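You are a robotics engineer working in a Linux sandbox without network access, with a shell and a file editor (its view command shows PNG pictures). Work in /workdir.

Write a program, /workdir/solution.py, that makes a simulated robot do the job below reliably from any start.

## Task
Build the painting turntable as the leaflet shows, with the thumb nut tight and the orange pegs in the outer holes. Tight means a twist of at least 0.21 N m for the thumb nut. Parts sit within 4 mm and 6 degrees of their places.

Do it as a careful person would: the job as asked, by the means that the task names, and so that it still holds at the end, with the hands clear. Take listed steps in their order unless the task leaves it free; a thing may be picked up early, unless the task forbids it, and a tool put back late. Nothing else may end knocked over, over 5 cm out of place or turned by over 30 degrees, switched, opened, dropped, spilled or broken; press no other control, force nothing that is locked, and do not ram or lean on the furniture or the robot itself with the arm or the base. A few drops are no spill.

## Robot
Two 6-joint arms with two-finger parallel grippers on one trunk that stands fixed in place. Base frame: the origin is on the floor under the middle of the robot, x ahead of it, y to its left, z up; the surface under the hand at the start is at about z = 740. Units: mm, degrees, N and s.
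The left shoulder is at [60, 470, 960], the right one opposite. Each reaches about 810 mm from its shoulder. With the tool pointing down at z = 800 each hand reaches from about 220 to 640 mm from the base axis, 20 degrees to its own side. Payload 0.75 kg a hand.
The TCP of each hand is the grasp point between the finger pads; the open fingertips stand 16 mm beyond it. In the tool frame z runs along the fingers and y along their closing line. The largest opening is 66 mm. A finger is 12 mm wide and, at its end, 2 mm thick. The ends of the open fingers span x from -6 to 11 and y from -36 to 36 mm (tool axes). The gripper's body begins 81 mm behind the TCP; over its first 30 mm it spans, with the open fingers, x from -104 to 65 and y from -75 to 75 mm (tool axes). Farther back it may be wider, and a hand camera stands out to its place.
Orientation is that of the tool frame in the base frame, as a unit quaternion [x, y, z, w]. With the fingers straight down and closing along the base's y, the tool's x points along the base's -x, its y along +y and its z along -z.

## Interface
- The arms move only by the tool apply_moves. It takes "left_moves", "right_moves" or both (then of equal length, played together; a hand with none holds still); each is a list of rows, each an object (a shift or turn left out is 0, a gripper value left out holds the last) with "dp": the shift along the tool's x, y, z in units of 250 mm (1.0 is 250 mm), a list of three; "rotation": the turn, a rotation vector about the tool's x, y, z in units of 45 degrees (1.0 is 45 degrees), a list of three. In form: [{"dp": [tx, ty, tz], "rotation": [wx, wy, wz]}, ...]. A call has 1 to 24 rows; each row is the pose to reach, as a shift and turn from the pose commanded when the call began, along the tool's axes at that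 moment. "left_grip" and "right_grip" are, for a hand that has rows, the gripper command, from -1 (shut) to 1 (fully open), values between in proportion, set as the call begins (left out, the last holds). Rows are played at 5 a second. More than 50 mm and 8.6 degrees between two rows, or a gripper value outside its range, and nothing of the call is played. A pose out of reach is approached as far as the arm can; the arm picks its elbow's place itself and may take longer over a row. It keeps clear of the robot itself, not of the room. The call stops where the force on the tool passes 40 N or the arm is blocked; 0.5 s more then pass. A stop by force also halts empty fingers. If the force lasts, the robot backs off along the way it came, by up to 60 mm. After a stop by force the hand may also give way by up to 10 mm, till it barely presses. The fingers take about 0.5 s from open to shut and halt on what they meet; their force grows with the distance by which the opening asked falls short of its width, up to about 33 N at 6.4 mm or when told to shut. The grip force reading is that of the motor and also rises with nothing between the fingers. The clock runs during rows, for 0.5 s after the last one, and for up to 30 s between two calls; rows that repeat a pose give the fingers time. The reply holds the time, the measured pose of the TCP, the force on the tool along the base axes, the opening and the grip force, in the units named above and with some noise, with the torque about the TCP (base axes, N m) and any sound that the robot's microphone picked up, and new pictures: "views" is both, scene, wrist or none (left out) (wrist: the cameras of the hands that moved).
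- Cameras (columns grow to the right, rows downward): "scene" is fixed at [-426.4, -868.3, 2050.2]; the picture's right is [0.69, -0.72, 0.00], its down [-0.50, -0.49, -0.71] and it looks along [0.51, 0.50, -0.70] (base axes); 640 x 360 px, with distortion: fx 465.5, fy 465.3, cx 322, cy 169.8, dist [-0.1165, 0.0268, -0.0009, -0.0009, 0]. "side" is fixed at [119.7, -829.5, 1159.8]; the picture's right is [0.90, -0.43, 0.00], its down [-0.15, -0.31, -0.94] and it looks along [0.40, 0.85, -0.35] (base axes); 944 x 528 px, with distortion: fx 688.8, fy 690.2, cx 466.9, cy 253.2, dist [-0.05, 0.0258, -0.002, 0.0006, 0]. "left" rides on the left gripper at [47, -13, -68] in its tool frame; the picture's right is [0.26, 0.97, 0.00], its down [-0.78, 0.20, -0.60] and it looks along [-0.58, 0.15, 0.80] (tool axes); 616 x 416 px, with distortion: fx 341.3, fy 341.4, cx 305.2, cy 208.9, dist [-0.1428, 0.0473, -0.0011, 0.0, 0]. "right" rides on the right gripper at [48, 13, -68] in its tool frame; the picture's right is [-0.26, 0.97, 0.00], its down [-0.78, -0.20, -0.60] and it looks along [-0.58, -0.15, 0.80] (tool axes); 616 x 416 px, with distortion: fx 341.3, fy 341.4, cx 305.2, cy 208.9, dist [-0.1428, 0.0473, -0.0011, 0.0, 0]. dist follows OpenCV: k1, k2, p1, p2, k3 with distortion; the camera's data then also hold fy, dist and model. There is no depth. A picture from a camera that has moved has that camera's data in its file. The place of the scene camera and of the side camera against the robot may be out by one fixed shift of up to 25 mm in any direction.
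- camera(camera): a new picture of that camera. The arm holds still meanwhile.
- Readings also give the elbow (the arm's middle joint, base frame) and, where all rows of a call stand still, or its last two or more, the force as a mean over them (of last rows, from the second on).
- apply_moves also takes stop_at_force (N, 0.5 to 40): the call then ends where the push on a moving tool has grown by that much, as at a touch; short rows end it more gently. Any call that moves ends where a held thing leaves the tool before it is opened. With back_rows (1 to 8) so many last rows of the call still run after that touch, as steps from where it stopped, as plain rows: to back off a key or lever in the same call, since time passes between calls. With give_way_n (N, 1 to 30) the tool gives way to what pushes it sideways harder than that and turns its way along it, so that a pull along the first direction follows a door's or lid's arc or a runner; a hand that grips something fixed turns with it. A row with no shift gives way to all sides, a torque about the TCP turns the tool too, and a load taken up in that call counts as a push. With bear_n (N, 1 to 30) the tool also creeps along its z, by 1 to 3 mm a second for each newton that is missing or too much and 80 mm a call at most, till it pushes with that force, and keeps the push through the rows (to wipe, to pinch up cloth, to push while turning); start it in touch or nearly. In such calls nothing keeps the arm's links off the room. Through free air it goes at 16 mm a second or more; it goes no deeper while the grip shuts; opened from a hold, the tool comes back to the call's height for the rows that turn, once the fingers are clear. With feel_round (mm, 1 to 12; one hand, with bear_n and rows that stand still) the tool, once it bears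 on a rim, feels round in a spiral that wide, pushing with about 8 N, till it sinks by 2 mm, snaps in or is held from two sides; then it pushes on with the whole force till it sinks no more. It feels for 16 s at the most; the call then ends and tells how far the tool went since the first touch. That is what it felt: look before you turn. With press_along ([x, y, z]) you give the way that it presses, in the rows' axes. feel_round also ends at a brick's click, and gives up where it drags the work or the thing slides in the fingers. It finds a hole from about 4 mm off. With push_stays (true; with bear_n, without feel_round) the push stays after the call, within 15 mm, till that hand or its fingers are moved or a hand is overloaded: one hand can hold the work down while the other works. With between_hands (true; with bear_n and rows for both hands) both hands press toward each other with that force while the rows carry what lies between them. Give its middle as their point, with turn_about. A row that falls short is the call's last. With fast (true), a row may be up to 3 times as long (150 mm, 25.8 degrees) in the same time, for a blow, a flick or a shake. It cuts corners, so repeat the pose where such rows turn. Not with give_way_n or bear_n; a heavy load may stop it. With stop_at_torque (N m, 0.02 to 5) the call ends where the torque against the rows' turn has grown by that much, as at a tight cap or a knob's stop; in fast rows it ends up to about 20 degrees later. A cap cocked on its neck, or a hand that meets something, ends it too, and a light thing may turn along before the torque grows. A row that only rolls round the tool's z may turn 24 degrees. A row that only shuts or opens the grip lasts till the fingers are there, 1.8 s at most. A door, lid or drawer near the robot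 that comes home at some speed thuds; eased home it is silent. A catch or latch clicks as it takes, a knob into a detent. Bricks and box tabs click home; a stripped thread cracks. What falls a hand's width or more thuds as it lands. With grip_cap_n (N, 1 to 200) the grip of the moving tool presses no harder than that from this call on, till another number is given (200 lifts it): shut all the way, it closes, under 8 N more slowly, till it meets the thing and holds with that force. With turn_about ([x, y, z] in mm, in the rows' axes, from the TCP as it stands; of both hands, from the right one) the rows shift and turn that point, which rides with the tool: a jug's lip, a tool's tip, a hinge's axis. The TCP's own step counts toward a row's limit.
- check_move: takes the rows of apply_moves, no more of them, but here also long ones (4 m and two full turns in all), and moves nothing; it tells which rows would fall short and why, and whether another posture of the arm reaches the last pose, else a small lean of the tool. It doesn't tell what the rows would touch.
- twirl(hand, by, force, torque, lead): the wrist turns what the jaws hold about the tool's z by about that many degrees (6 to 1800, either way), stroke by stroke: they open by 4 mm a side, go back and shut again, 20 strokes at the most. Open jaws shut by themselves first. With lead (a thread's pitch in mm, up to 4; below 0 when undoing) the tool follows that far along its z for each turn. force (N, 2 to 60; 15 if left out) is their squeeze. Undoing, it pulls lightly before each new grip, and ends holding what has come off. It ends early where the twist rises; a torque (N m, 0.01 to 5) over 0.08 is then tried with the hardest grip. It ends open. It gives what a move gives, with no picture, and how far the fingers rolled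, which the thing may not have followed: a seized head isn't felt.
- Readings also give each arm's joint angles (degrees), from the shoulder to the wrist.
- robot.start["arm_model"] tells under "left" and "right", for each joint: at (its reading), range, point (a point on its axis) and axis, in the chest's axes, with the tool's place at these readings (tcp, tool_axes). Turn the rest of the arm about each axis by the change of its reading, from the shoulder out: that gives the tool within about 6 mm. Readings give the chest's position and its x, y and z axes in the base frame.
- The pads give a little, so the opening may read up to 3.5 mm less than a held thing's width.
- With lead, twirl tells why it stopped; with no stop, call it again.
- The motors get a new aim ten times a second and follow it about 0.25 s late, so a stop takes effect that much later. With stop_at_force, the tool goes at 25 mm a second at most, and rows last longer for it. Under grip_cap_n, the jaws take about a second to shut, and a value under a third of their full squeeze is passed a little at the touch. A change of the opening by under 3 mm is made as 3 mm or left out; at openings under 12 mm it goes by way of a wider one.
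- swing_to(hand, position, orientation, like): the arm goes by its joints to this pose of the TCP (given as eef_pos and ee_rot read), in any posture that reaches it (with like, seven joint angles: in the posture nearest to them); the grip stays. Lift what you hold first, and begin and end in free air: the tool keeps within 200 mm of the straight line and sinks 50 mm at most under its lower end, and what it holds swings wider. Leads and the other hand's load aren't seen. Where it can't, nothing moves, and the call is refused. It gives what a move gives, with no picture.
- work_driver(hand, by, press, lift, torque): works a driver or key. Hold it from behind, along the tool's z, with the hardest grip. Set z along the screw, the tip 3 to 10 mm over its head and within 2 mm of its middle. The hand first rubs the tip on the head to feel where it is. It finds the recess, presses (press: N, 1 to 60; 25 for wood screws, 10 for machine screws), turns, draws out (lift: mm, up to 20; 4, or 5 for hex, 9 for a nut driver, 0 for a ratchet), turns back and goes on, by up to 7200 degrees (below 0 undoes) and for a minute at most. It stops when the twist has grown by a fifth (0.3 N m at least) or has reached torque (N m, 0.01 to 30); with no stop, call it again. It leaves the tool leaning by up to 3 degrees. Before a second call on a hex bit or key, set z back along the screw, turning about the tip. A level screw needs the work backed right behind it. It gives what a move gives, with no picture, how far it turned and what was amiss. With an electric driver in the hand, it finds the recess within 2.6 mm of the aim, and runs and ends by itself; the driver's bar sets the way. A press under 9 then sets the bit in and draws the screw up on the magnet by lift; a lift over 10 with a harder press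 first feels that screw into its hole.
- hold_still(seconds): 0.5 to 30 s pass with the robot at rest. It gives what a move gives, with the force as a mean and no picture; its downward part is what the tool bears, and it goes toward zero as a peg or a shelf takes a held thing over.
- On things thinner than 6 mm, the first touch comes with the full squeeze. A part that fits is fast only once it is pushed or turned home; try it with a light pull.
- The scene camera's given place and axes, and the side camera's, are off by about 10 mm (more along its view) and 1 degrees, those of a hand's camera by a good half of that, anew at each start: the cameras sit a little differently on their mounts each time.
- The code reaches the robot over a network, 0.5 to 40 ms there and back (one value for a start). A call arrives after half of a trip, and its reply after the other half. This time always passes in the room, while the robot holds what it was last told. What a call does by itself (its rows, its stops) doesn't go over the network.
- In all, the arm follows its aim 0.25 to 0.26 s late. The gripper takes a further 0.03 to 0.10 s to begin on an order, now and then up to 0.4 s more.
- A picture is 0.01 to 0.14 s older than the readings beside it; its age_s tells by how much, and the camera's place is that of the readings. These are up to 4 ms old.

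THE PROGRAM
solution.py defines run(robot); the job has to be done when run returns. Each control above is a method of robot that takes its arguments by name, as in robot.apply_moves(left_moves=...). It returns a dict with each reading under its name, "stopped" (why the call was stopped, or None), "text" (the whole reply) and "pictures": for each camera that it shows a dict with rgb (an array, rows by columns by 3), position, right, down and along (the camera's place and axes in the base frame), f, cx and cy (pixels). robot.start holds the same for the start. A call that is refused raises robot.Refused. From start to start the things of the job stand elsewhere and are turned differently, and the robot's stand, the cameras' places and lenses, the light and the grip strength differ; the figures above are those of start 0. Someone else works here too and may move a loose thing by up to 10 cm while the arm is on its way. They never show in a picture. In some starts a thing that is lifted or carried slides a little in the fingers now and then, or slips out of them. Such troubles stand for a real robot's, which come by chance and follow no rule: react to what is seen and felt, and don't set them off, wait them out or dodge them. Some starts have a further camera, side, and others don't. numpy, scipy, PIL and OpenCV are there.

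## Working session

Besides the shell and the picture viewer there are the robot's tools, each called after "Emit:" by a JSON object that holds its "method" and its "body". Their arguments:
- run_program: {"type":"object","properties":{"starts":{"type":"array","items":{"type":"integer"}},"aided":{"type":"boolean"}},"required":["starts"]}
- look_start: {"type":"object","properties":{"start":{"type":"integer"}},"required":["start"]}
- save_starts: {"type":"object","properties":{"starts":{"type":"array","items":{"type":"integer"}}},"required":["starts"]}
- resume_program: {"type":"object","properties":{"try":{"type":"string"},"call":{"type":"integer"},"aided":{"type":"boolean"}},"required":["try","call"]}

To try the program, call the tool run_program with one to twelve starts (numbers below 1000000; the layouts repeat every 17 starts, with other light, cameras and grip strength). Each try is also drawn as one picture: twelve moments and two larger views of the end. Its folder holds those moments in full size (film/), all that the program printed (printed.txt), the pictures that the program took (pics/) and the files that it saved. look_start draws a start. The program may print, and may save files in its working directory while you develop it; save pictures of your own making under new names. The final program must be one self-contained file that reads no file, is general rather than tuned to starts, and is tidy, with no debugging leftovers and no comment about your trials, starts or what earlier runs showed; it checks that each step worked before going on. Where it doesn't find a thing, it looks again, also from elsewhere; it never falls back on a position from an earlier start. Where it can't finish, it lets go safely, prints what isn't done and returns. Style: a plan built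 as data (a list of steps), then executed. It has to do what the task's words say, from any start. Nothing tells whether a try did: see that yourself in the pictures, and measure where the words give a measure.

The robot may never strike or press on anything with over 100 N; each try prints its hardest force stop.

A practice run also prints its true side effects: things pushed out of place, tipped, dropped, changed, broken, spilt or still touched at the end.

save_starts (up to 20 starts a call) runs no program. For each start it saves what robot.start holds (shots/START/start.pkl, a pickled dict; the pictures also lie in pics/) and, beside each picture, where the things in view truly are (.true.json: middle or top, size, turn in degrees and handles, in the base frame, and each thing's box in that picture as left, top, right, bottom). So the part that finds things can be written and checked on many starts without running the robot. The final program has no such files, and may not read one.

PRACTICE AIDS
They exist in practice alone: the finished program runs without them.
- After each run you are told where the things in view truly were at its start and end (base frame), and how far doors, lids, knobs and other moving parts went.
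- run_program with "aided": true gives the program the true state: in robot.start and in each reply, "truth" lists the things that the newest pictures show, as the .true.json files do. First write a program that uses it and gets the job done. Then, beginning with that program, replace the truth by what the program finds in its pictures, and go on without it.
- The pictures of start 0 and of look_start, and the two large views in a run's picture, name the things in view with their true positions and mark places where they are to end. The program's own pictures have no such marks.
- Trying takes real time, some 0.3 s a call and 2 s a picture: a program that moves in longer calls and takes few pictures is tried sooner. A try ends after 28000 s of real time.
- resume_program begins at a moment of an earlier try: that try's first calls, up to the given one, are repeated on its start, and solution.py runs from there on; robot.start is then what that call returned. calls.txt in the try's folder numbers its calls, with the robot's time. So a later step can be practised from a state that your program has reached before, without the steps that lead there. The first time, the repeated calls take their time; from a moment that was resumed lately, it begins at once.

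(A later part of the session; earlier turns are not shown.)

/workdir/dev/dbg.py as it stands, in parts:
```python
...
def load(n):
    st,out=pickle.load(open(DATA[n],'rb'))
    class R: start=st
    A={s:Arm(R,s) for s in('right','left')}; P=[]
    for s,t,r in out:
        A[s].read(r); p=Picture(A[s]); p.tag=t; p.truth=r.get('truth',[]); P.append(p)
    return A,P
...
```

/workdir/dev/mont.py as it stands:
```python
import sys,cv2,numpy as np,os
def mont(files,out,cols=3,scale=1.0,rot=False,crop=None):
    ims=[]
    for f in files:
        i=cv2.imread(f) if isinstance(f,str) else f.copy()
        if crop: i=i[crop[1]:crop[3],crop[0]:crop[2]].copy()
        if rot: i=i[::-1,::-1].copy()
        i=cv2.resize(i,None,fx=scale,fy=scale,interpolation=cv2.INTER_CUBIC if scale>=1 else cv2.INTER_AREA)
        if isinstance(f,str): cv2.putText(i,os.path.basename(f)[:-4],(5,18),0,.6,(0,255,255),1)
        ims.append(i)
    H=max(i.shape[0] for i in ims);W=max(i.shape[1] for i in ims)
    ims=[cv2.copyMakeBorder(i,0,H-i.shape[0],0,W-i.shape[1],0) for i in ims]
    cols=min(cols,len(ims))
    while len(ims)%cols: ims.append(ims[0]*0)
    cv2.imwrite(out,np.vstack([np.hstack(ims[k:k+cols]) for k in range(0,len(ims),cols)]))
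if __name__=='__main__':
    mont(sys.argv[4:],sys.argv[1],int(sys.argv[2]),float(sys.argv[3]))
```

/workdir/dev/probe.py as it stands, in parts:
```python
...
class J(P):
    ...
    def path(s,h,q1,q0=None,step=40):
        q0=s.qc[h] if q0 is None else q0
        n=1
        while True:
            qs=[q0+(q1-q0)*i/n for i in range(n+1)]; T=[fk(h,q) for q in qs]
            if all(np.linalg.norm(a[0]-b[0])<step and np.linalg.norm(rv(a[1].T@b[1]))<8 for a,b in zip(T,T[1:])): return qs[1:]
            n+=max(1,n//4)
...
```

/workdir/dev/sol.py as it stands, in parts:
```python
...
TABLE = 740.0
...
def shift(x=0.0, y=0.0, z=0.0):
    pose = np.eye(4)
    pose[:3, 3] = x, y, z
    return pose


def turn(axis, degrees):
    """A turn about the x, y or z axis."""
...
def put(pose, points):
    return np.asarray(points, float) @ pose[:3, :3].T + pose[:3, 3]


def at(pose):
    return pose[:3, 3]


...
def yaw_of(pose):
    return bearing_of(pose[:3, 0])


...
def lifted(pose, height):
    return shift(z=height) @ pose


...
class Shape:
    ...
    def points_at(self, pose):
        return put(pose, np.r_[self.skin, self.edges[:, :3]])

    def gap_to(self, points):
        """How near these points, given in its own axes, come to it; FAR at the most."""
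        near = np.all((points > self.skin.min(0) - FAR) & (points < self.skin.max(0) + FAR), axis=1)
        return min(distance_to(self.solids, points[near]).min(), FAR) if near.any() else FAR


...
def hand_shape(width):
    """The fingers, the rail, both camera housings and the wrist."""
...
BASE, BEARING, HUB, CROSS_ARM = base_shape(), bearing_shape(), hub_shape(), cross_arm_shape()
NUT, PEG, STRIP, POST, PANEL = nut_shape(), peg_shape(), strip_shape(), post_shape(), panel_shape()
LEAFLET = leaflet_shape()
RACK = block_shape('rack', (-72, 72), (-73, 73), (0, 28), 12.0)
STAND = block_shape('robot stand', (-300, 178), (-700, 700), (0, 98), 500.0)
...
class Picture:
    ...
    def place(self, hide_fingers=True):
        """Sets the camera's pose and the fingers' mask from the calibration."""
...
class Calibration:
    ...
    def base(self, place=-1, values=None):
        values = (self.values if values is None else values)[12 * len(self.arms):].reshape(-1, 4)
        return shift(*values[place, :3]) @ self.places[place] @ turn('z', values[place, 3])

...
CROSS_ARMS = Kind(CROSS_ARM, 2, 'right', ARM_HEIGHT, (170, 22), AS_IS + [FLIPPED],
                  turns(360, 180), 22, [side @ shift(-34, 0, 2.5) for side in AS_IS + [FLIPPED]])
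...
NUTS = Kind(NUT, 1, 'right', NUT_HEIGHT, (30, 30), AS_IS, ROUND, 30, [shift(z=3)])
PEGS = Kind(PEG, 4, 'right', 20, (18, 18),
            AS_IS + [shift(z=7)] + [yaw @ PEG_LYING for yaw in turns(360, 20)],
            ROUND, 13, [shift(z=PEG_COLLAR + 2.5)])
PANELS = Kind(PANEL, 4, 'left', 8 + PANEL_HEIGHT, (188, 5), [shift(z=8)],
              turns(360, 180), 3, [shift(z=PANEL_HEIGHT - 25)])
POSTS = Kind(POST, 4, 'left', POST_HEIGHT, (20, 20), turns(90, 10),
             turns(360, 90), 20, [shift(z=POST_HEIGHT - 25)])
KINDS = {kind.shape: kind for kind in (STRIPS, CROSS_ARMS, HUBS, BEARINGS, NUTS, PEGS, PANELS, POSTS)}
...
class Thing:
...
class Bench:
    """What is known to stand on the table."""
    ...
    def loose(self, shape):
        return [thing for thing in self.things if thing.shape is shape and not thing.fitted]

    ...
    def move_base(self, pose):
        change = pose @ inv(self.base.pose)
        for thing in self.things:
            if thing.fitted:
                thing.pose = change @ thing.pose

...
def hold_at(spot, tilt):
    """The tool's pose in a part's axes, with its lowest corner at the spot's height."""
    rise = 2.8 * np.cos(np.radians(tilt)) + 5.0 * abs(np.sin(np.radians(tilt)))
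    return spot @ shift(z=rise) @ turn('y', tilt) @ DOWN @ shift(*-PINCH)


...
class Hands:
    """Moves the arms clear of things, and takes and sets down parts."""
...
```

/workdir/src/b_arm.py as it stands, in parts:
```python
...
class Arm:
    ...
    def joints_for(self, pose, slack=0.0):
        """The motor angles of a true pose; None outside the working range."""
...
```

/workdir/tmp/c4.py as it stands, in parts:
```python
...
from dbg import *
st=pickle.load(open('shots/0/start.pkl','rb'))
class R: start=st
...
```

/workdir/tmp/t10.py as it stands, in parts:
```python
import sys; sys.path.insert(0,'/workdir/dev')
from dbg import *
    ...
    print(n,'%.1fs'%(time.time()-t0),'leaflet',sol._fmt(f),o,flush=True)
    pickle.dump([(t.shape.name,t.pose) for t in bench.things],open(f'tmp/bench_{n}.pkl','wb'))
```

```bash
cd /workdir; cat runs/023_start0/log.txt | cut -c1-290
```

```text
   1 !! right hand would fall short: row 6, 7, 8, 9, 10, 11, 12, 13, 14, 15, 16, 17, 18, 19, 20, 21, 22, 23, 24 (row 6: the arm would meet the robot's body; short by 5.0 mm and 0.0 degrees; no clear posture r
   1 right 790 34 0 x 330.00 gap -12.77 [163.91 -74.   825.23] [-118.    -26.   -122.08] right hand would fall short: row 6, 7, 8, 9, 10, 11, 12, 13, 14, 15, 16, 17, 18, 19, 20, 21, 22, 23, 24 (row 6: the arm would meet the robot's body; s
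   2 !! right hand would fall short: row 20, 21, 22, 23, 24 (row 20: the arm would meet the robot's body; short by 7.0 mm and 0.0 degrees; no clear posture reaches the last pose from here)
   2 right 790 0 0 x 190.00 gap -10.50 [167.5  -62.25 826.67] [-22.5  -37.75 -36.67] right hand would fall short: row 20, 21, 22, 23, 24 (row 20: the arm would meet the robot's body; short by 7.0 mm and 0.0 degrees; no clear posture re
   3 !! right hand would fall short: row 17, 18, 19, 20, 21, 22, 23, 24 (row 17: the arm would meet the robot's body; short by 12.0 mm and 0.0 degrees; no clear posture reaches the last pose from here)
   3 right 790 0 90 x 220.00 gap -14.00 [ 163.5 -121.   824. ] [-21.  -56.5 -34. ] right hand would fall short: row 17, 18, 19, 20, 21, 22, 23, 24 (row 17: the arm would meet the robot's body; short by 12.0 mm and 0.0 degrees; no cle
   4 !! right hand would fall short: row 20, 21, 22, 23, 24 (row 20: the arm would meet the robot's body; short by 6.0 mm and 0.0 degrees; no clear posture reaches the last pose from here)
   4 right 790 0 180 x 190.00 gap -7.67 [ 170.33 -137.75  826.67] [ 19.67 -37.75 -36.67] right hand would fall short: row 20, 21, 22, 23, 24 (row 20: the arm would meet the robot's body; short by 6.0 mm and 0.0 degrees; no clear posture re
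   5 !! right hand would fall short: row 21, 22, 23, 24 (row 21: the arm would meet the robot's body; short by 7.0 mm and 0.0 degrees; no clear posture reaches the last pose from here)
   5 right 815 0 0 x 180.00 gap -9.38 [168.62 -64.86 823.62] [-11.38 -35.14  -8.62] right hand would fall short: row 21, 22, 23, 24 (row 21: the arm would meet the robot's body; short by 7.0 mm and 0.0 degrees; no clear posture reache
   6 !! right hand would fall short: row 22, 23, 24 (row 22: the arm would meet the robot's body; short by 8.0 mm and 0.0 degrees; no clear posture reaches the last pose from here)
   6 right 840 0 0 x 170.00 gap -10.50 [167.5 -67.2 824.2] [ -2.5 -32.8  15.8] right hand would fall short: row 22, 23, 24 (row 22: the arm would meet the robot's body; short by 8.0 mm and 0.0 degrees; no clear posture reaches th
   7 !! right hand would fall short: row 19, 20, 21, 22, 23, 24 (row 19: the arm would meet the robot's body; short by 10.0 mm and 0.0 degrees; no clear posture reaches the last pose from here; it does with t
   7 right 840 0 90 x 200.00 gap -12.30 [ 165.7 -102.5  824.2] [ -2.5 -34.3  15.8] right hand would fall short: row 19, 20, 21, 22, 23, 24 (row 19: the arm would meet the robot's body; short by 10.0 mm and 0.0 degrees; no clear postu
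   8 !! right hand would fall short: row 23, 24 (row 23: the arm would meet the robot's body; short by 13.0 mm and 0.0 degrees; no clear posture reaches the last pose from here)
   8 right 840 24 0 x 160.00 gap -13.45 [164.14 -67.2  824.55] [ -2.5 -32.8  15.8] right hand would fall short: row 23, 24 (row 23: the arm would meet the robot's body; short by 13.0 mm and 0.0 degrees; no clear posture reaches the l
   9 !! right hand would fall short: row 21, 22, 23, 24 (row 21: the arm would meet the robot's body; short by 11.0 mm and 0.0 degrees; no clear posture reaches the last pose from here)
   9 right 840 24 180 x 180.00 gap -9.38 [ 166.72 -132.8   828.62] [  7.5 -32.8  15.8] right hand would fall short: row 21, 22, 23, 24 (row 21: the arm would meet the robot's body; short by 11.0 mm and 0.0 degrees; no clear posture reach
  10 !! right hand would fall short: row 19, 20, 21, 22, 23, 24 (row 19: the arm would meet the robot's body; short by 10.0 mm and 0.0 degrees; no clear posture reaches the last pose from here; it does with t
  10 right 840 24 90 x 200.00 gap -12.30 [165.7  -95.86 824.55] [ -2.5 -34.3  15.8] right hand would fall short: row 19, 20, 21, 22, 23, 24 (row 19: the arm would meet the robot's body; short by 10.0 mm and 0.0 degrees; no clear postu
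  11 !! right hand would fall short: row 19, 20, 21, 22, 23, 24 (row 19: the arm would meet the robot's body; short by 10.0 mm and 0.0 degrees; no clear posture reaches the last pose from here; it does with t
  11 right 840 24 -90 x 200.00 gap -12.30 [ 165.7  -104.14  824.55] [-2.5 34.3 15.8] right hand would fall short: row 19, 20, 21, 22, 23, 24 (row 19: the arm would meet the robot's body; short by 10.0 mm and 0.0 degrees; no clear postu
  12 !! right hand would fall short: row 23, 24 (row 23: the arm would meet the robot's body; short by 8.0 mm and 0.0 degrees; no clear posture reaches the last pose from here)
  12 right 840 46 0 x 160.00 gap -15.50 [  8.25 -74.   822.5 ] [-118.  -26.  -97.] right hand would fall short: row 23, 24 (row 23: the arm would meet the robot's body; short by 8.0 mm and 0.0 degrees; no clear posture reaches the la
  13 !! every row is in reach
  13 right 870 0 0 every row is in reach
  14 !! every row is in reach
  14 right 870 24 0 every row is in reach
  15 !! right hand would fall short: row 16, 17, 18, 19, 20, 21, 22, 23, 24 (row 16: the arm would meet the robot's body; short by 5.0 mm and 0.0 degrees; no clear posture reaches the last pose from here)
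  15 right 760 0 90 x 230.00 gap -11.00 [ 167. -130.  810.] [-30. -63. -50.] right hand would fall short: row 16, 17, 18, 19, 20, 21, 22, 23, 24 (row 16: the arm would meet the robot's body; short by 5.0 mm and 0.0 degrees; no 
  16 !! right hand would fall short: row 20, 21, 22, 23, 24 (row 20: the arm would meet the robot's body; short by 13.0 mm and 0.0 degrees; no clear posture reaches the last pose from here)
  16 right 760 0 180 x 190.00 gap -16.00 [ 162. -139.  810.] [ 28. -39. -50.] right hand would fall short: row 20, 21, 22, 23, 24 (row 20: the arm would meet the robot's body; short by 13.0 mm and 0.0 degrees; no clear posture r
  17 !! left hand would fall short: row 6, 7, 8, 9, 10, 11, 12, 13, 14, 15, 16, 17, 18, 19, 20, 21, 22, 23, 24 (row 6: the arm would meet the robot's body; short by 5.0 mm and 0.0 degrees; no clear posture re
  17 left 790 34 0 x 330.00 gap -12.77 [163.91 126.   825.23] [-118.    -26.   -122.08] left hand would fall short: row 6, 7, 8, 9, 10, 11, 12, 13, 14, 15, 16, 17, 18, 19, 20, 21, 22, 23, 24 (row 6: the arm would meet the robot's body; sh
  18 !! left hand would fall short: row 20, 21, 22, 23, 24 (row 20: the arm would meet the robot's body; short by 7.0 mm and 0.0 degrees; no clear posture reaches the last pose from here)
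  18 left 790 0 0 x 190.00 gap -10.50 [167.5  137.75 826.67] [-22.5  -37.75 -36.67] left hand would fall short: row 20, 21, 22, 23, 24 (row 20: the arm would meet the robot's body; short by 7.0 mm and 0.0 degrees; no clear posture rea
  19 !! left hand would fall short: row 17, 18, 19, 20, 21, 22, 23, 24 (row 17: the arm would meet the robot's body; short by 13.0 mm and 0.0 degrees; no clear posture reaches the last pose from here)
  19 left 790 0 90 x 220.00 gap -14.00 [163.5  79.  824. ] [-21.  -56.5 -34. ] left hand would fall short: row 17, 18, 19, 20, 21, 22, 23, 24 (row 17: the arm would meet the robot's body; short by 13.0 mm and 0.0 degrees; no clea
  20 !! left hand would fall short: row 20, 21, 22, 23, 24 (row 20: the arm would meet the robot's body; short by 6.0 mm and 0.0 degrees; no clear posture reaches the last pose from here)
  20 left 790 0 180 x 190.00 gap -7.67 [170.33  62.25 826.67] [ 19.67 -37.75 -36.67] left hand would fall short: row 20, 21, 22, 23, 24 (row 20: the arm would meet the robot's body; short by 6.0 mm and 0.0 degrees; no clear posture rea
  21 !! left hand would fall short: row 21, 22, 23, 24 (row 21: the arm would meet the robot's body; short by 7.0 mm and 0.0 degrees; no clear posture reaches the last pose from here)
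  21 left 815 0 0 x 180.00 gap -9.38 [168.62 135.14 823.62] [-11.37 -35.14  -8.62] left hand would fall short: row 21, 22, 23, 24 (row 21: the arm would meet the robot's body; short by 7.0 mm and 0.0 degrees; no clear posture reaches
  22 !! left hand would fall short: row 22, 23, 24 (row 22: the arm would meet the robot's body; short by 8.0 mm and 0.0 degrees; no clear posture reaches the last pose from here)
  22 left 840 0 0 x 170.00 gap -10.50 [167.5 132.8 824.2] [ -2.5 -32.8  15.8] left hand would fall short: row 22, 23, 24 (row 22: the arm would meet the robot's body; short by 8.0 mm and 0.0 degrees; no clear posture reaches the
  23 !! left hand would fall short: row 19, 20, 21, 22, 23, 24 (row 19: the arm would meet the robot's body; short by 10.0 mm and 0.0 degrees; no clear posture reaches the last pose from here; it does with th
  23 left 840 0 90 x 200.00 gap -12.30 [165.7  97.5 824.2] [ -2.5 -34.3  15.8] left hand would fall short: row 19, 20, 21, 22, 23, 24 (row 19: the arm would meet the robot's body; short by 10.0 mm and 0.0 degrees; no clear postur
  24 !! left hand would fall short: row 22, 23, 24 (row 22: the arm would meet the robot's body; short by 4.0 mm and 0.0 degrees; no clear posture reaches the last pose from here)
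  24 left 840 24 0 x 170.00 gap -6.41 [171.59 133.13 827.21] [ -3.75 -33.13  12.33] left hand would fall short: row 22, 23, 24 (row 22: the arm would meet the robot's body; short by 4.0 mm and 0.0 degrees; no clear posture reaches the
  25 !! left hand would fall short: row 21, 22, 23, 24 (row 21: the arm would meet the robot's body; short by 11.0 mm and 0.0 degrees; no clear posture reaches the last pose from here)
  25 left 840 24 180 x 180.00 gap -9.38 [166.72  67.2  828.62] [  7.5 -32.8  15.8] left hand would fall short: row 21, 22, 23, 24 (row 21: the arm would meet the robot's body; short by 11.0 mm and 0.0 degrees; no clear posture reache
  26 !! left hand would fall short: row 19, 20, 21, 22, 23, 24 (row 19: the arm would meet the robot's body; short by 10.0 mm and 0.0 degrees; no clear posture reaches the last pose from here; it does with th
  26 left 840 24 90 x 200.00 gap -12.30 [165.7  104.14 824.55] [ -2.5 -34.3  15.8] left hand would fall short: row 19, 20, 21, 22, 23, 24 (row 19: the arm would meet the robot's body; short by 10.0 mm and 0.0 degrees; no clear postur
  27 !! left hand would fall short: row 19, 20, 21, 22, 23, 24 (row 19: the arm would meet the robot's body; short by 10.0 mm and 0.0 degrees; no clear posture reaches the last pose from here)
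  27 left 840 24 -90 x 200.00 gap -12.30 [165.7   95.86 824.55] [-2.5 34.3 15.8] left hand would fall short: row 19, 20, 21, 22, 23, 24 (row 19: the arm would meet the robot's body; short by 10.0 mm and 0.0 degrees; no clear postur
  28 !! left hand would fall short: row 14, 15, 17, 18, 19, 22, 23, 24 (row 14: the arm would meet the robot's body; short by 9.0 mm and 0.0 degrees; no clear posture reaches the last pose from here)
  28 left 840 46 0 x 250.00 gap -15.50 [ 98.25 126.   822.5 ] [-118.  -26.  -97.] left hand would fall short: row 14, 15, 17, 18, 19, 22, 23, 24 (row 14: the arm would meet the robot's body; short by 9.0 mm and 0.0 degrees; no clear
  29 !! every row is in reach
  29 left 870 0 0 every row is in reach
  30 !! every row is in reach
  30 left 870 24 0 every row is in reach
  31 !! left hand would fall short: row 16, 17, 18, 19, 20, 21, 22, 23, 24 (row 16: the arm would meet the robot's body; short by 5.0 mm and 0.0 degrees; no clear posture reaches the last pose from here)
  31 left 760 0 90 x 230.00 gap -11.00 [167.  70. 810.] [-30. -63. -50.] left hand would fall short: row 16, 17, 18, 19, 20, 21, 22, 23, 24 (row 16: the arm would meet the robot's body; short by 5.0 mm and 0.0 degrees; no c
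  32 !! left hand would fall short: row 17, 18, 19, 20, 21, 22, 23, 24 (row 17: the arm would meet the robot's body; short by 11.0 mm and 0.0 degrees; no clear posture reaches the last pose from here)
  32 left 760 0 180 x 220.00 gap -6.00 [155.  76. 832.] [ 65. -24. -72.] left hand would fall short: row 17, 18, 19, 20, 21, 22, 23, 24 (row 17: the arm would meet the robot's body; short by 11.0 mm and 0.0 degrees; no clea
```

```bash
cd /workdir; cat > tmp/w1.py <<'E'
import sys,pickle; sys.path.insert(0,'/workdir/dev')
from dbg import *
st=pickle.load(open('shots/0/start.pkl','rb'))
class R: start=st
H=Hands(R); L,Rr=H.arms['left'],H.arms['right']
def least_tilt(arm,place,spot,alike,rise):
    for t in range(0,58,4):
        for s in (1,-1):
            for same in alike:
                tool=place@same@hold_at(spot,s*t)
                js=[arm.joints_for(lifted(tool,h),-3) for h in (0,rise)]
                if js[0] is not None and js[1] is not None and min(js[0][4],js[1][4])>25 and js[1][2]>36 and STAND.gap_to(put(shift(z=-TABLE)@tool,hand_shape(40).skin))>12: return t
    return 99
for x in (325,340,355):
  for y in (0,25,50):
    for yaw in (-15,-7,0,8):
        B=shift(x,y,768)@turn('z',yaw)
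        posts=[least_tilt(L,B@turn('z',a)@shift(100,100,-20),POSTS.spots[0],POSTS.alike,45) for a in (0,90,180,270)]
        pan=[least_tilt(L,B@turn('z',a)@shift(0,100,0),PANELS.spots[0],PANELS.alike,100) for a in (0,90,180,270)]
        pegs=[least_tilt(Rr,B@turn('z',a)@shift(72,0,30),PEGS.spots[0],PEGS.alike,35) for a in (0,90,180,270)]
        arms=[least_tilt(Rr,B@turn('z',a)@shift(0,0,28),CROSS_ARMS.spots[0],CROSS_ARMS.alike,45) for a in (0,90)]
        nut=least_tilt(Rr,B@shift(0,0,40),NUTS.spots[0],NUTS.alike,35)
        print(x,y,yaw,'posts',posts,'panels',pan,'pegs',pegs,'arms',arms,'nut',nut)
for n in range(17,34):
    try:
        b=pickle.load(open(f'tmp/bench_{n}.pkl','rb'))
        if n==17: print(type(b), b if not hasattr(b,'things') else '')
    except Exception as e: print(e); break
E
python3 tmp/w1.py | cut -c1-600; cat tmp/t10.py
```

```text
325 0 -15 posts [0, 0, 99, 44] panels [0, 0, 24, 24] pegs [0, 8, 0, 0] arms [0, 0] nut 0
325 0 -7 posts [0, 0, 0, 36] panels [0, 0, 32, 16] pegs [0, 8, 0, 0] arms [0, 0] nut 0
325 0 0 posts [0, 0, 4, 32] panels [0, 0, 48, 12] pegs [0, 8, 0, 0] arms [0, 0] nut 0
325 0 8 posts [0, 0, 12, 28] panels [0, 0, 99, 8] pegs [4, 8, 0, 0] arms [0, 0] nut 0
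325 25 -15 posts [0, 0, 16, 32] panels [0, 0, 12, 16] pegs [0, 16, 0, 0] arms [0, 0] nut 0
325 25 -7 posts [0, 0, 0, 28] panels [0, 0, 20, 8] pegs [4, 16, 0, 0] arms [0, 0] nut 0
325 25 0 posts [0, 0, 0, 28] panels [0, 0, 28, 4] pegs [8, 12, 0, 0] arms [0, 0] nut 0
325 25 8 posts [0, 0, 4, 24] panels [0, 0, 48, 0] pegs [8, 12, 0, 0] arms [0, 0] nut 0
325 50 -15 posts [0, 0, 16, 24] panels [0, 0, 4, 4] pegs [8, 24, 0, 0] arms [0, 0] nut 0
325 50 -7 posts [0, 0, 0, 24] panels [0, 0, 8, 0] pegs [8, 20, 0, 0] arms [0, 0] nut 0
325 50 0 posts [0, 0, 0, 20] panels [0, 0, 12, 0] pegs [12, 20, 0, 0] arms [0, 0] nut 0
325 50 8 posts [0, 0, 0, 16] panels [0, 0, 20, 0] pegs [16, 20, 0, 0] arms [0, 0] nut 0
340 0 -15 posts [0, 0, 0, 48] panels [0, 0, 24, 28] pegs [0, 12, 0, 0] arms [0, 0] nut 0
340 0 -7 posts [0, 0, 4, 40] panels [0, 0, 36, 20] pegs [0, 12, 0, 0] arms [0, 0] nut 0
340 0 0 posts [0, 0, 8, 36] panels [0, 0, 52, 16] pegs [4, 8, 0, 0] arms [0, 0] nut 0
340 0 8 posts [0, 0, 12, 32] panels [0, 0, 99, 12] pegs [4, 8, 0, 0] arms [0, 0] nut 0
340 25 -15 posts [0, 0, 0, 36] panels [0, 0, 16, 20] pegs [4, 16, 0, 0] arms [0, 0] nut 0
340 25 -7 posts [0, 0, 0, 32] panels [0, 0, 24, 12] pegs [8, 16, 0, 0] arms [0, 0] nut 0
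340 25 0 posts [0, 0, 0, 28] panels [0, 0, 32, 8] pegs [8, 16, 0, 0] arms [0, 0] nut 0
340 25 8 posts [0, 0, 4, 28] panels [0, 0, 52, 4] pegs [12, 16, 0, 0] arms [0, 0] nut 0
340 50 -15 posts [0, 0, 0, 28] panels [0, 0, 8, 12] pegs [8, 24, 0, 0] arms [4, 0] nut 4
340 50 -7 posts [0, 0, 0, 24] panels [0, 0, 12, 4] pegs [12, 24, 0, 0] arms [0, 0] nut 4
340 50 0 posts [0, 0, 0, 24] panels [0, 0, 16, 4] pegs [16, 24, 0, 0] arms [0, 0] nut 4
340 50 8 posts [0, 0, 0, 20] panels [0, 0, 28, 0] pegs [16, 20, 0, 0] arms [0, 0] nut 4
355 0 -15 posts [0, 0, 0, 99] panels [0, 0, 28, 32] pegs [0, 12, 0, 0] arms [0, 0] nut 0
355 0 -7 posts [0, 0, 4, 48] panels [0, 0, 40, 24] pegs [4, 12, 0, 0] arms [0, 0] nut 0
355 0 0 posts [0, 0, 8, 40] panels [0, 0, 99, 20] pegs [4, 12, 0, 0] arms [0, 0] nut 0
355 0 8 posts [0, 0, 12, 36] panels [0, 0, 99, 12] pegs [8, 8, 0, 0] arms [0, 0] nut 0
355 25 -15 posts [0, 0, 0, 40] panels [0, 0, 16, 24] pegs [8, 20, 0, 0] arms [0, 0] nut 0
355 25 -7 posts [0, 0, 0, 36] panels [0, 0, 24, 16] pegs [8, 20, 0, 0] arms [0, 0] nut 0
355 25 0 posts [0, 0, 0, 32] panels [0, 0, 36, 12] pegs [12, 16, 0, 0] arms [0, 0] nut 0
355 25 8 posts [0, 0, 8, 28] panels [0, 0, 99, 8] pegs [12, 16, 0, 0] arms [0, 0] nut 0
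355 50 -15 posts [0, 0, 0, 28] panels [0, 0, 8, 16] pegs [12, 24, 0, 0] arms [12, 0] nut 4
355 50 -7 posts [0, 0, 0, 28] panels [0, 0, 12, 12] pegs [16, 24, 0, 0] arms [4, 0] nut 4
355 50 0 posts [0, 0, 0, 28] panels [0, 0, 20, 4] pegs [16, 24, 0, 0] arms [0, 0] nut 4
355 50 8 posts [0, 0, 0, 24] panels [0, 0, 32, 0] pegs [20, 24, 0, 0] arms [0, 0] nut 4
<class 'list'> [('base', array([[  1.  ,  -0.01,   0.  , 560.21],
       [  0.01,   1.  ,   0.  ,  23.15],
       [  0.  ,   0.  ,   1.  , 768.3 ],
       [  0.  ,   0.  ,   0.  ,   1.  ]])), ('robot stand', array([[  1.,   0.,   0.,   0.],
       [  0.,   1.,   0.,   0.],
       [  0.,   0.,   1., 740.],
       [  0.,   0.,   0.,   1.]])), ('leaflet', array([[  1.  ,   0.  ,  -0.  , 710.62],
       [ -0.  ,   1.  ,   0.  ,  68.9 ],
       [  0.  ,  -0.  ,   1.  , 745.58],
       [  0.  ,   0.  ,   0.  ,   1.  ]])), ('peg strip', array([[   0.81,   -0.59,   -0.  ,  554.25],
       [   0.59,    0.81,   -0.  , -408.7 ],
       [   0.  ,   -0.  ,    1.  ,  739.72],
       [   0.  ,    0.  ,    0.  ,    1.  ]])), ('cross arm', array([[   1.  ,   -0.03,    0.  ,  609.28],
       [  -0.03,   -1.  ,    0.  , -308.78],
       [   0.  ,   -0.  ,   -1.  ,  750.71],
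       [   0.  ,    0.  ,    0.  ,    1.  ]])), ('cross arm', array([[   0.99,   -0.11,    0.  ,  568.16],
       [   0.11,    0.99,   -0.  , -240.34],
       [  -0.  ,    0.  ,    1.  ,  738.64],
       [   0.  ,    0.  ,    0.  ,    1.  ]])), ('hub', array([[   0.99,   -0.14,    0.  ,  417.48],
       [   0.14,    0.99,    0.  , -196.46],
       [  -0.  ,   -0.  ,    1.  ,  739.08],
       [   0.  ,    0.  ,    0.  ,    1.  ]])), ('bearing', array([[   1.  ,    0.  ,    0.  ,  351.37],
       [  -0.  ,    1.  ,   -0.  , -270.01],
       [  -0.  ,    0.  ,    1.  ,  739.61],
       [   0.  ,    0.  ,    0.  ,    1.  ]])), ('thumb nut', array([[   1.  ,   -0.  ,   -0.  ,  639.1 ],
       [   0.  ,    1.  ,   -0.  , -172.39],
       [   0.  ,    0.  ,    1.  ,  740.76],
       [   0.  ,    0.  ,    0.  ,    1.  ]])), ('peg', array([[   1.  ,   -0.  ,   -0.  ,  696.06],
       [   0.  ,    1.  ,   -0.  , -263.95],
       [   0.  ,    0.  ,    1.  ,  739.42],
       [   0.  ,    0.  ,    0.  ,    1.  ]])), ('peg', array([[   1.  ,   -0.  ,    0.  ,  536.36],
       [   0.  ,    1.  ,    0.  , -421.85],
       [  -0.  ,   -0.  ,    1.  ,  746.56],
       [   0.  ,    0.  ,    0.  ,    1.  ]])), ('peg', array([[   1.  ,    0.  ,   -0.  ,  412.21],
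       [  -0.  ,    1.  ,    0.  , -378.26],
       [   0.  ,   -0.  ,    1.  ,  738.66],
       [   0.  ,    0.  ,    0.  ,    1.  ]])), ('peg', array([[   1.  ,    0.  ,   -0.  ,  578.33],
       [  -0.  ,    1.  ,   -0.  , -127.95],
       [   0.  ,    0.  ,    1.  ,  738.23],
       [   0.  ,    0.  ,    0.  ,    1.  ]])), ('panel', array([[ -0.9 ,  -0.44,  -0.  , 493.86],
       [  0.44,  -0.9 ,   0.  , 309.8 ],
       [ -0.  ,  -0.  ,   1.  , 748.59],
       [  0.  ,   0.  ,   0.  ,   1.  ]])), ('panel', array([[ -0.89,  -0.45,  -0.  , 449.01],
       [  0.45,  -0.89,  -0.  , 213.71],
       [ -0.  ,  -0.  ,   1.  , 749.38],
       [  0.  ,   0.  ,   0.  ,   1.  ]])), ('panel', array([[ -0.9 ,  -0.43,  -0.  , 463.63],
       [  0.43,  -0.9 ,  -0.  , 245.23],
       [ -0.  ,  -0.  ,   1.  , 748.52],
       [  0.  ,   0.  ,   0.  ,   1.  ]])), ('panel', array([[ -0.9 ,  -0.43,  -0.  , 479.01],
       [  0.43,  -0.9 ,   0.  , 277.84],
       [ -0.  ,   0.  ,   1.  , 748.27],
       [  0.  ,   0.  ,   0.  ,   1.  ]])), ('post', array([[  0.16,  -0.99,   0.  , 411.95],
       [  0.99,   0.16,   0.  , 380.1 ],
       [ -0.  ,   0.  ,   1.  , 740.1 ],
       [  0.  ,   0.  ,   0.  ,   1.  ]])), ('post', array([[  0.88,  -0.47,  -0.  , 760.31],
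       [  0.47,   0.88,  -0.  , 351.91],
       [  0.  ,   0.  ,   1.  , 740.32],
       [  0.  ,   0.  ,   0.  ,   1.  ]])), ('post', array([[  0.96,  -0.28,  -0.  , 505.34],
       [  0.28,   0.96,   0.  , 391.46],
       [  0.  ,  -0.  ,   1.  , 740.93],
       [  0.  ,   0.  ,   0.  ,   1.  ]])), ('post', array([[  0.45,  -0.89,  -0.  , 613.92],
       [  0.89,   0.45,   0.  , 398.11],
       [ -0.  ,  -0.  ,   1.  , 739.36],
       [  0.  ,   0.  ,   0.  ,   1.  ]]))]
import sys; sys.path.insert(0,'/workdir/dev')
from dbg import *
import sol
for n in map(int,sys.argv[1:]):
    A,P,B=loadc(n); t0=time.time(); bench=Bench(); bench.move_base(B); o=''
    f=find_leaflet([p for p in P if p.tag=='cal'],bench); bench.things.append(Thing(LEAFLET,f.pose))
    for k in KINDS.values():
        d=find(k,[p for p in P if p.arm.side==k.side and p.tag=='survey'],bench)
        if len(bench.loose(k.shape))<k.count: o+=' MISSING %s %d %s'%(k.shape.name,k.count-len(bench.loose(k.shape)),np.round(d).tolist())
    print(n,'%.1fs'%(time.time()-t0),'leaflet',sol._fmt(f),o,flush=True)
    pickle.dump([(t.shape.name,t.pose) for t in bench.things],open(f'tmp/bench_{n}.pkl','wb'))
```

```bash
cd /workdir; cat >> dev/dbg.py <<'E'

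SHAPES={s.name:s for s in list(KINDS)+[BASE,LEAFLET,RACK,STAND]}
def bench_of(n):
    b=Bench(); L=pickle.load(open(f'/workdir/tmp/bench_{n}.pkl','rb')); b.move_base(L[0][1])
    b.things+=[Thing(SHAPES[s],p) for s,p in L[2:]]
    pan=b.loose(PANEL); m=np.mean([at(p.pose) for p in pan],0); b.things.append(Thing(RACK,shift(*m[:2],TABLE)@turn('z',yaw_of(pan[0].pose))))
    return b
def plan_view(things,s=.36,text='',extra=()):
    im=np.full((int(720*s),int(1100*s),3),255,'u1'); col={'red':(0,0,255),'orange':(0,140,255),'wood':(40,120,170),'grey':(110,110,110),'black':(0,0,0),'blue':(255,0,0),None:(0,170,0)}
    for sh,P,c in [(t.shape,t.pose,col[t.shape.colour]) for t in things]+list(extra):
        p=sh.points_at(P); u=np.c_[550-p[:,1],870-p[:,0]]*s
        cv2.polylines(im,[cv2.convexHull((u*16).astype('i4'))],True,c,1,cv2.LINE_AA,4)
    cv2.putText(im,text,(2,12),0,.42,(0,0,0),1); im[-1]=0; im[:,-1]=0; return im
E
cat > tmp/w2.py <<'E'
import sys,pickle; sys.path.insert(0,'/workdir/dev')
from dbg import *
ims=[]
for n in range(17,34):
    b=bench_of(n); ims.append(plan_view(b.things,text='%d yaw %.0f'%(n%17,yaw_of(b.base.pose)),extra=[(BASE,shift(330,45,768)@turn('z',-7),(255,0,255))]))
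ims+=[ims[0]*0]*3
cv2.imwrite('tmp/a.png',np.vstack([np.hstack(ims[i:i+4]) for i in range(0,20,4)]))
E
python3 tmp/w2.py
```

```text
(no output)
```

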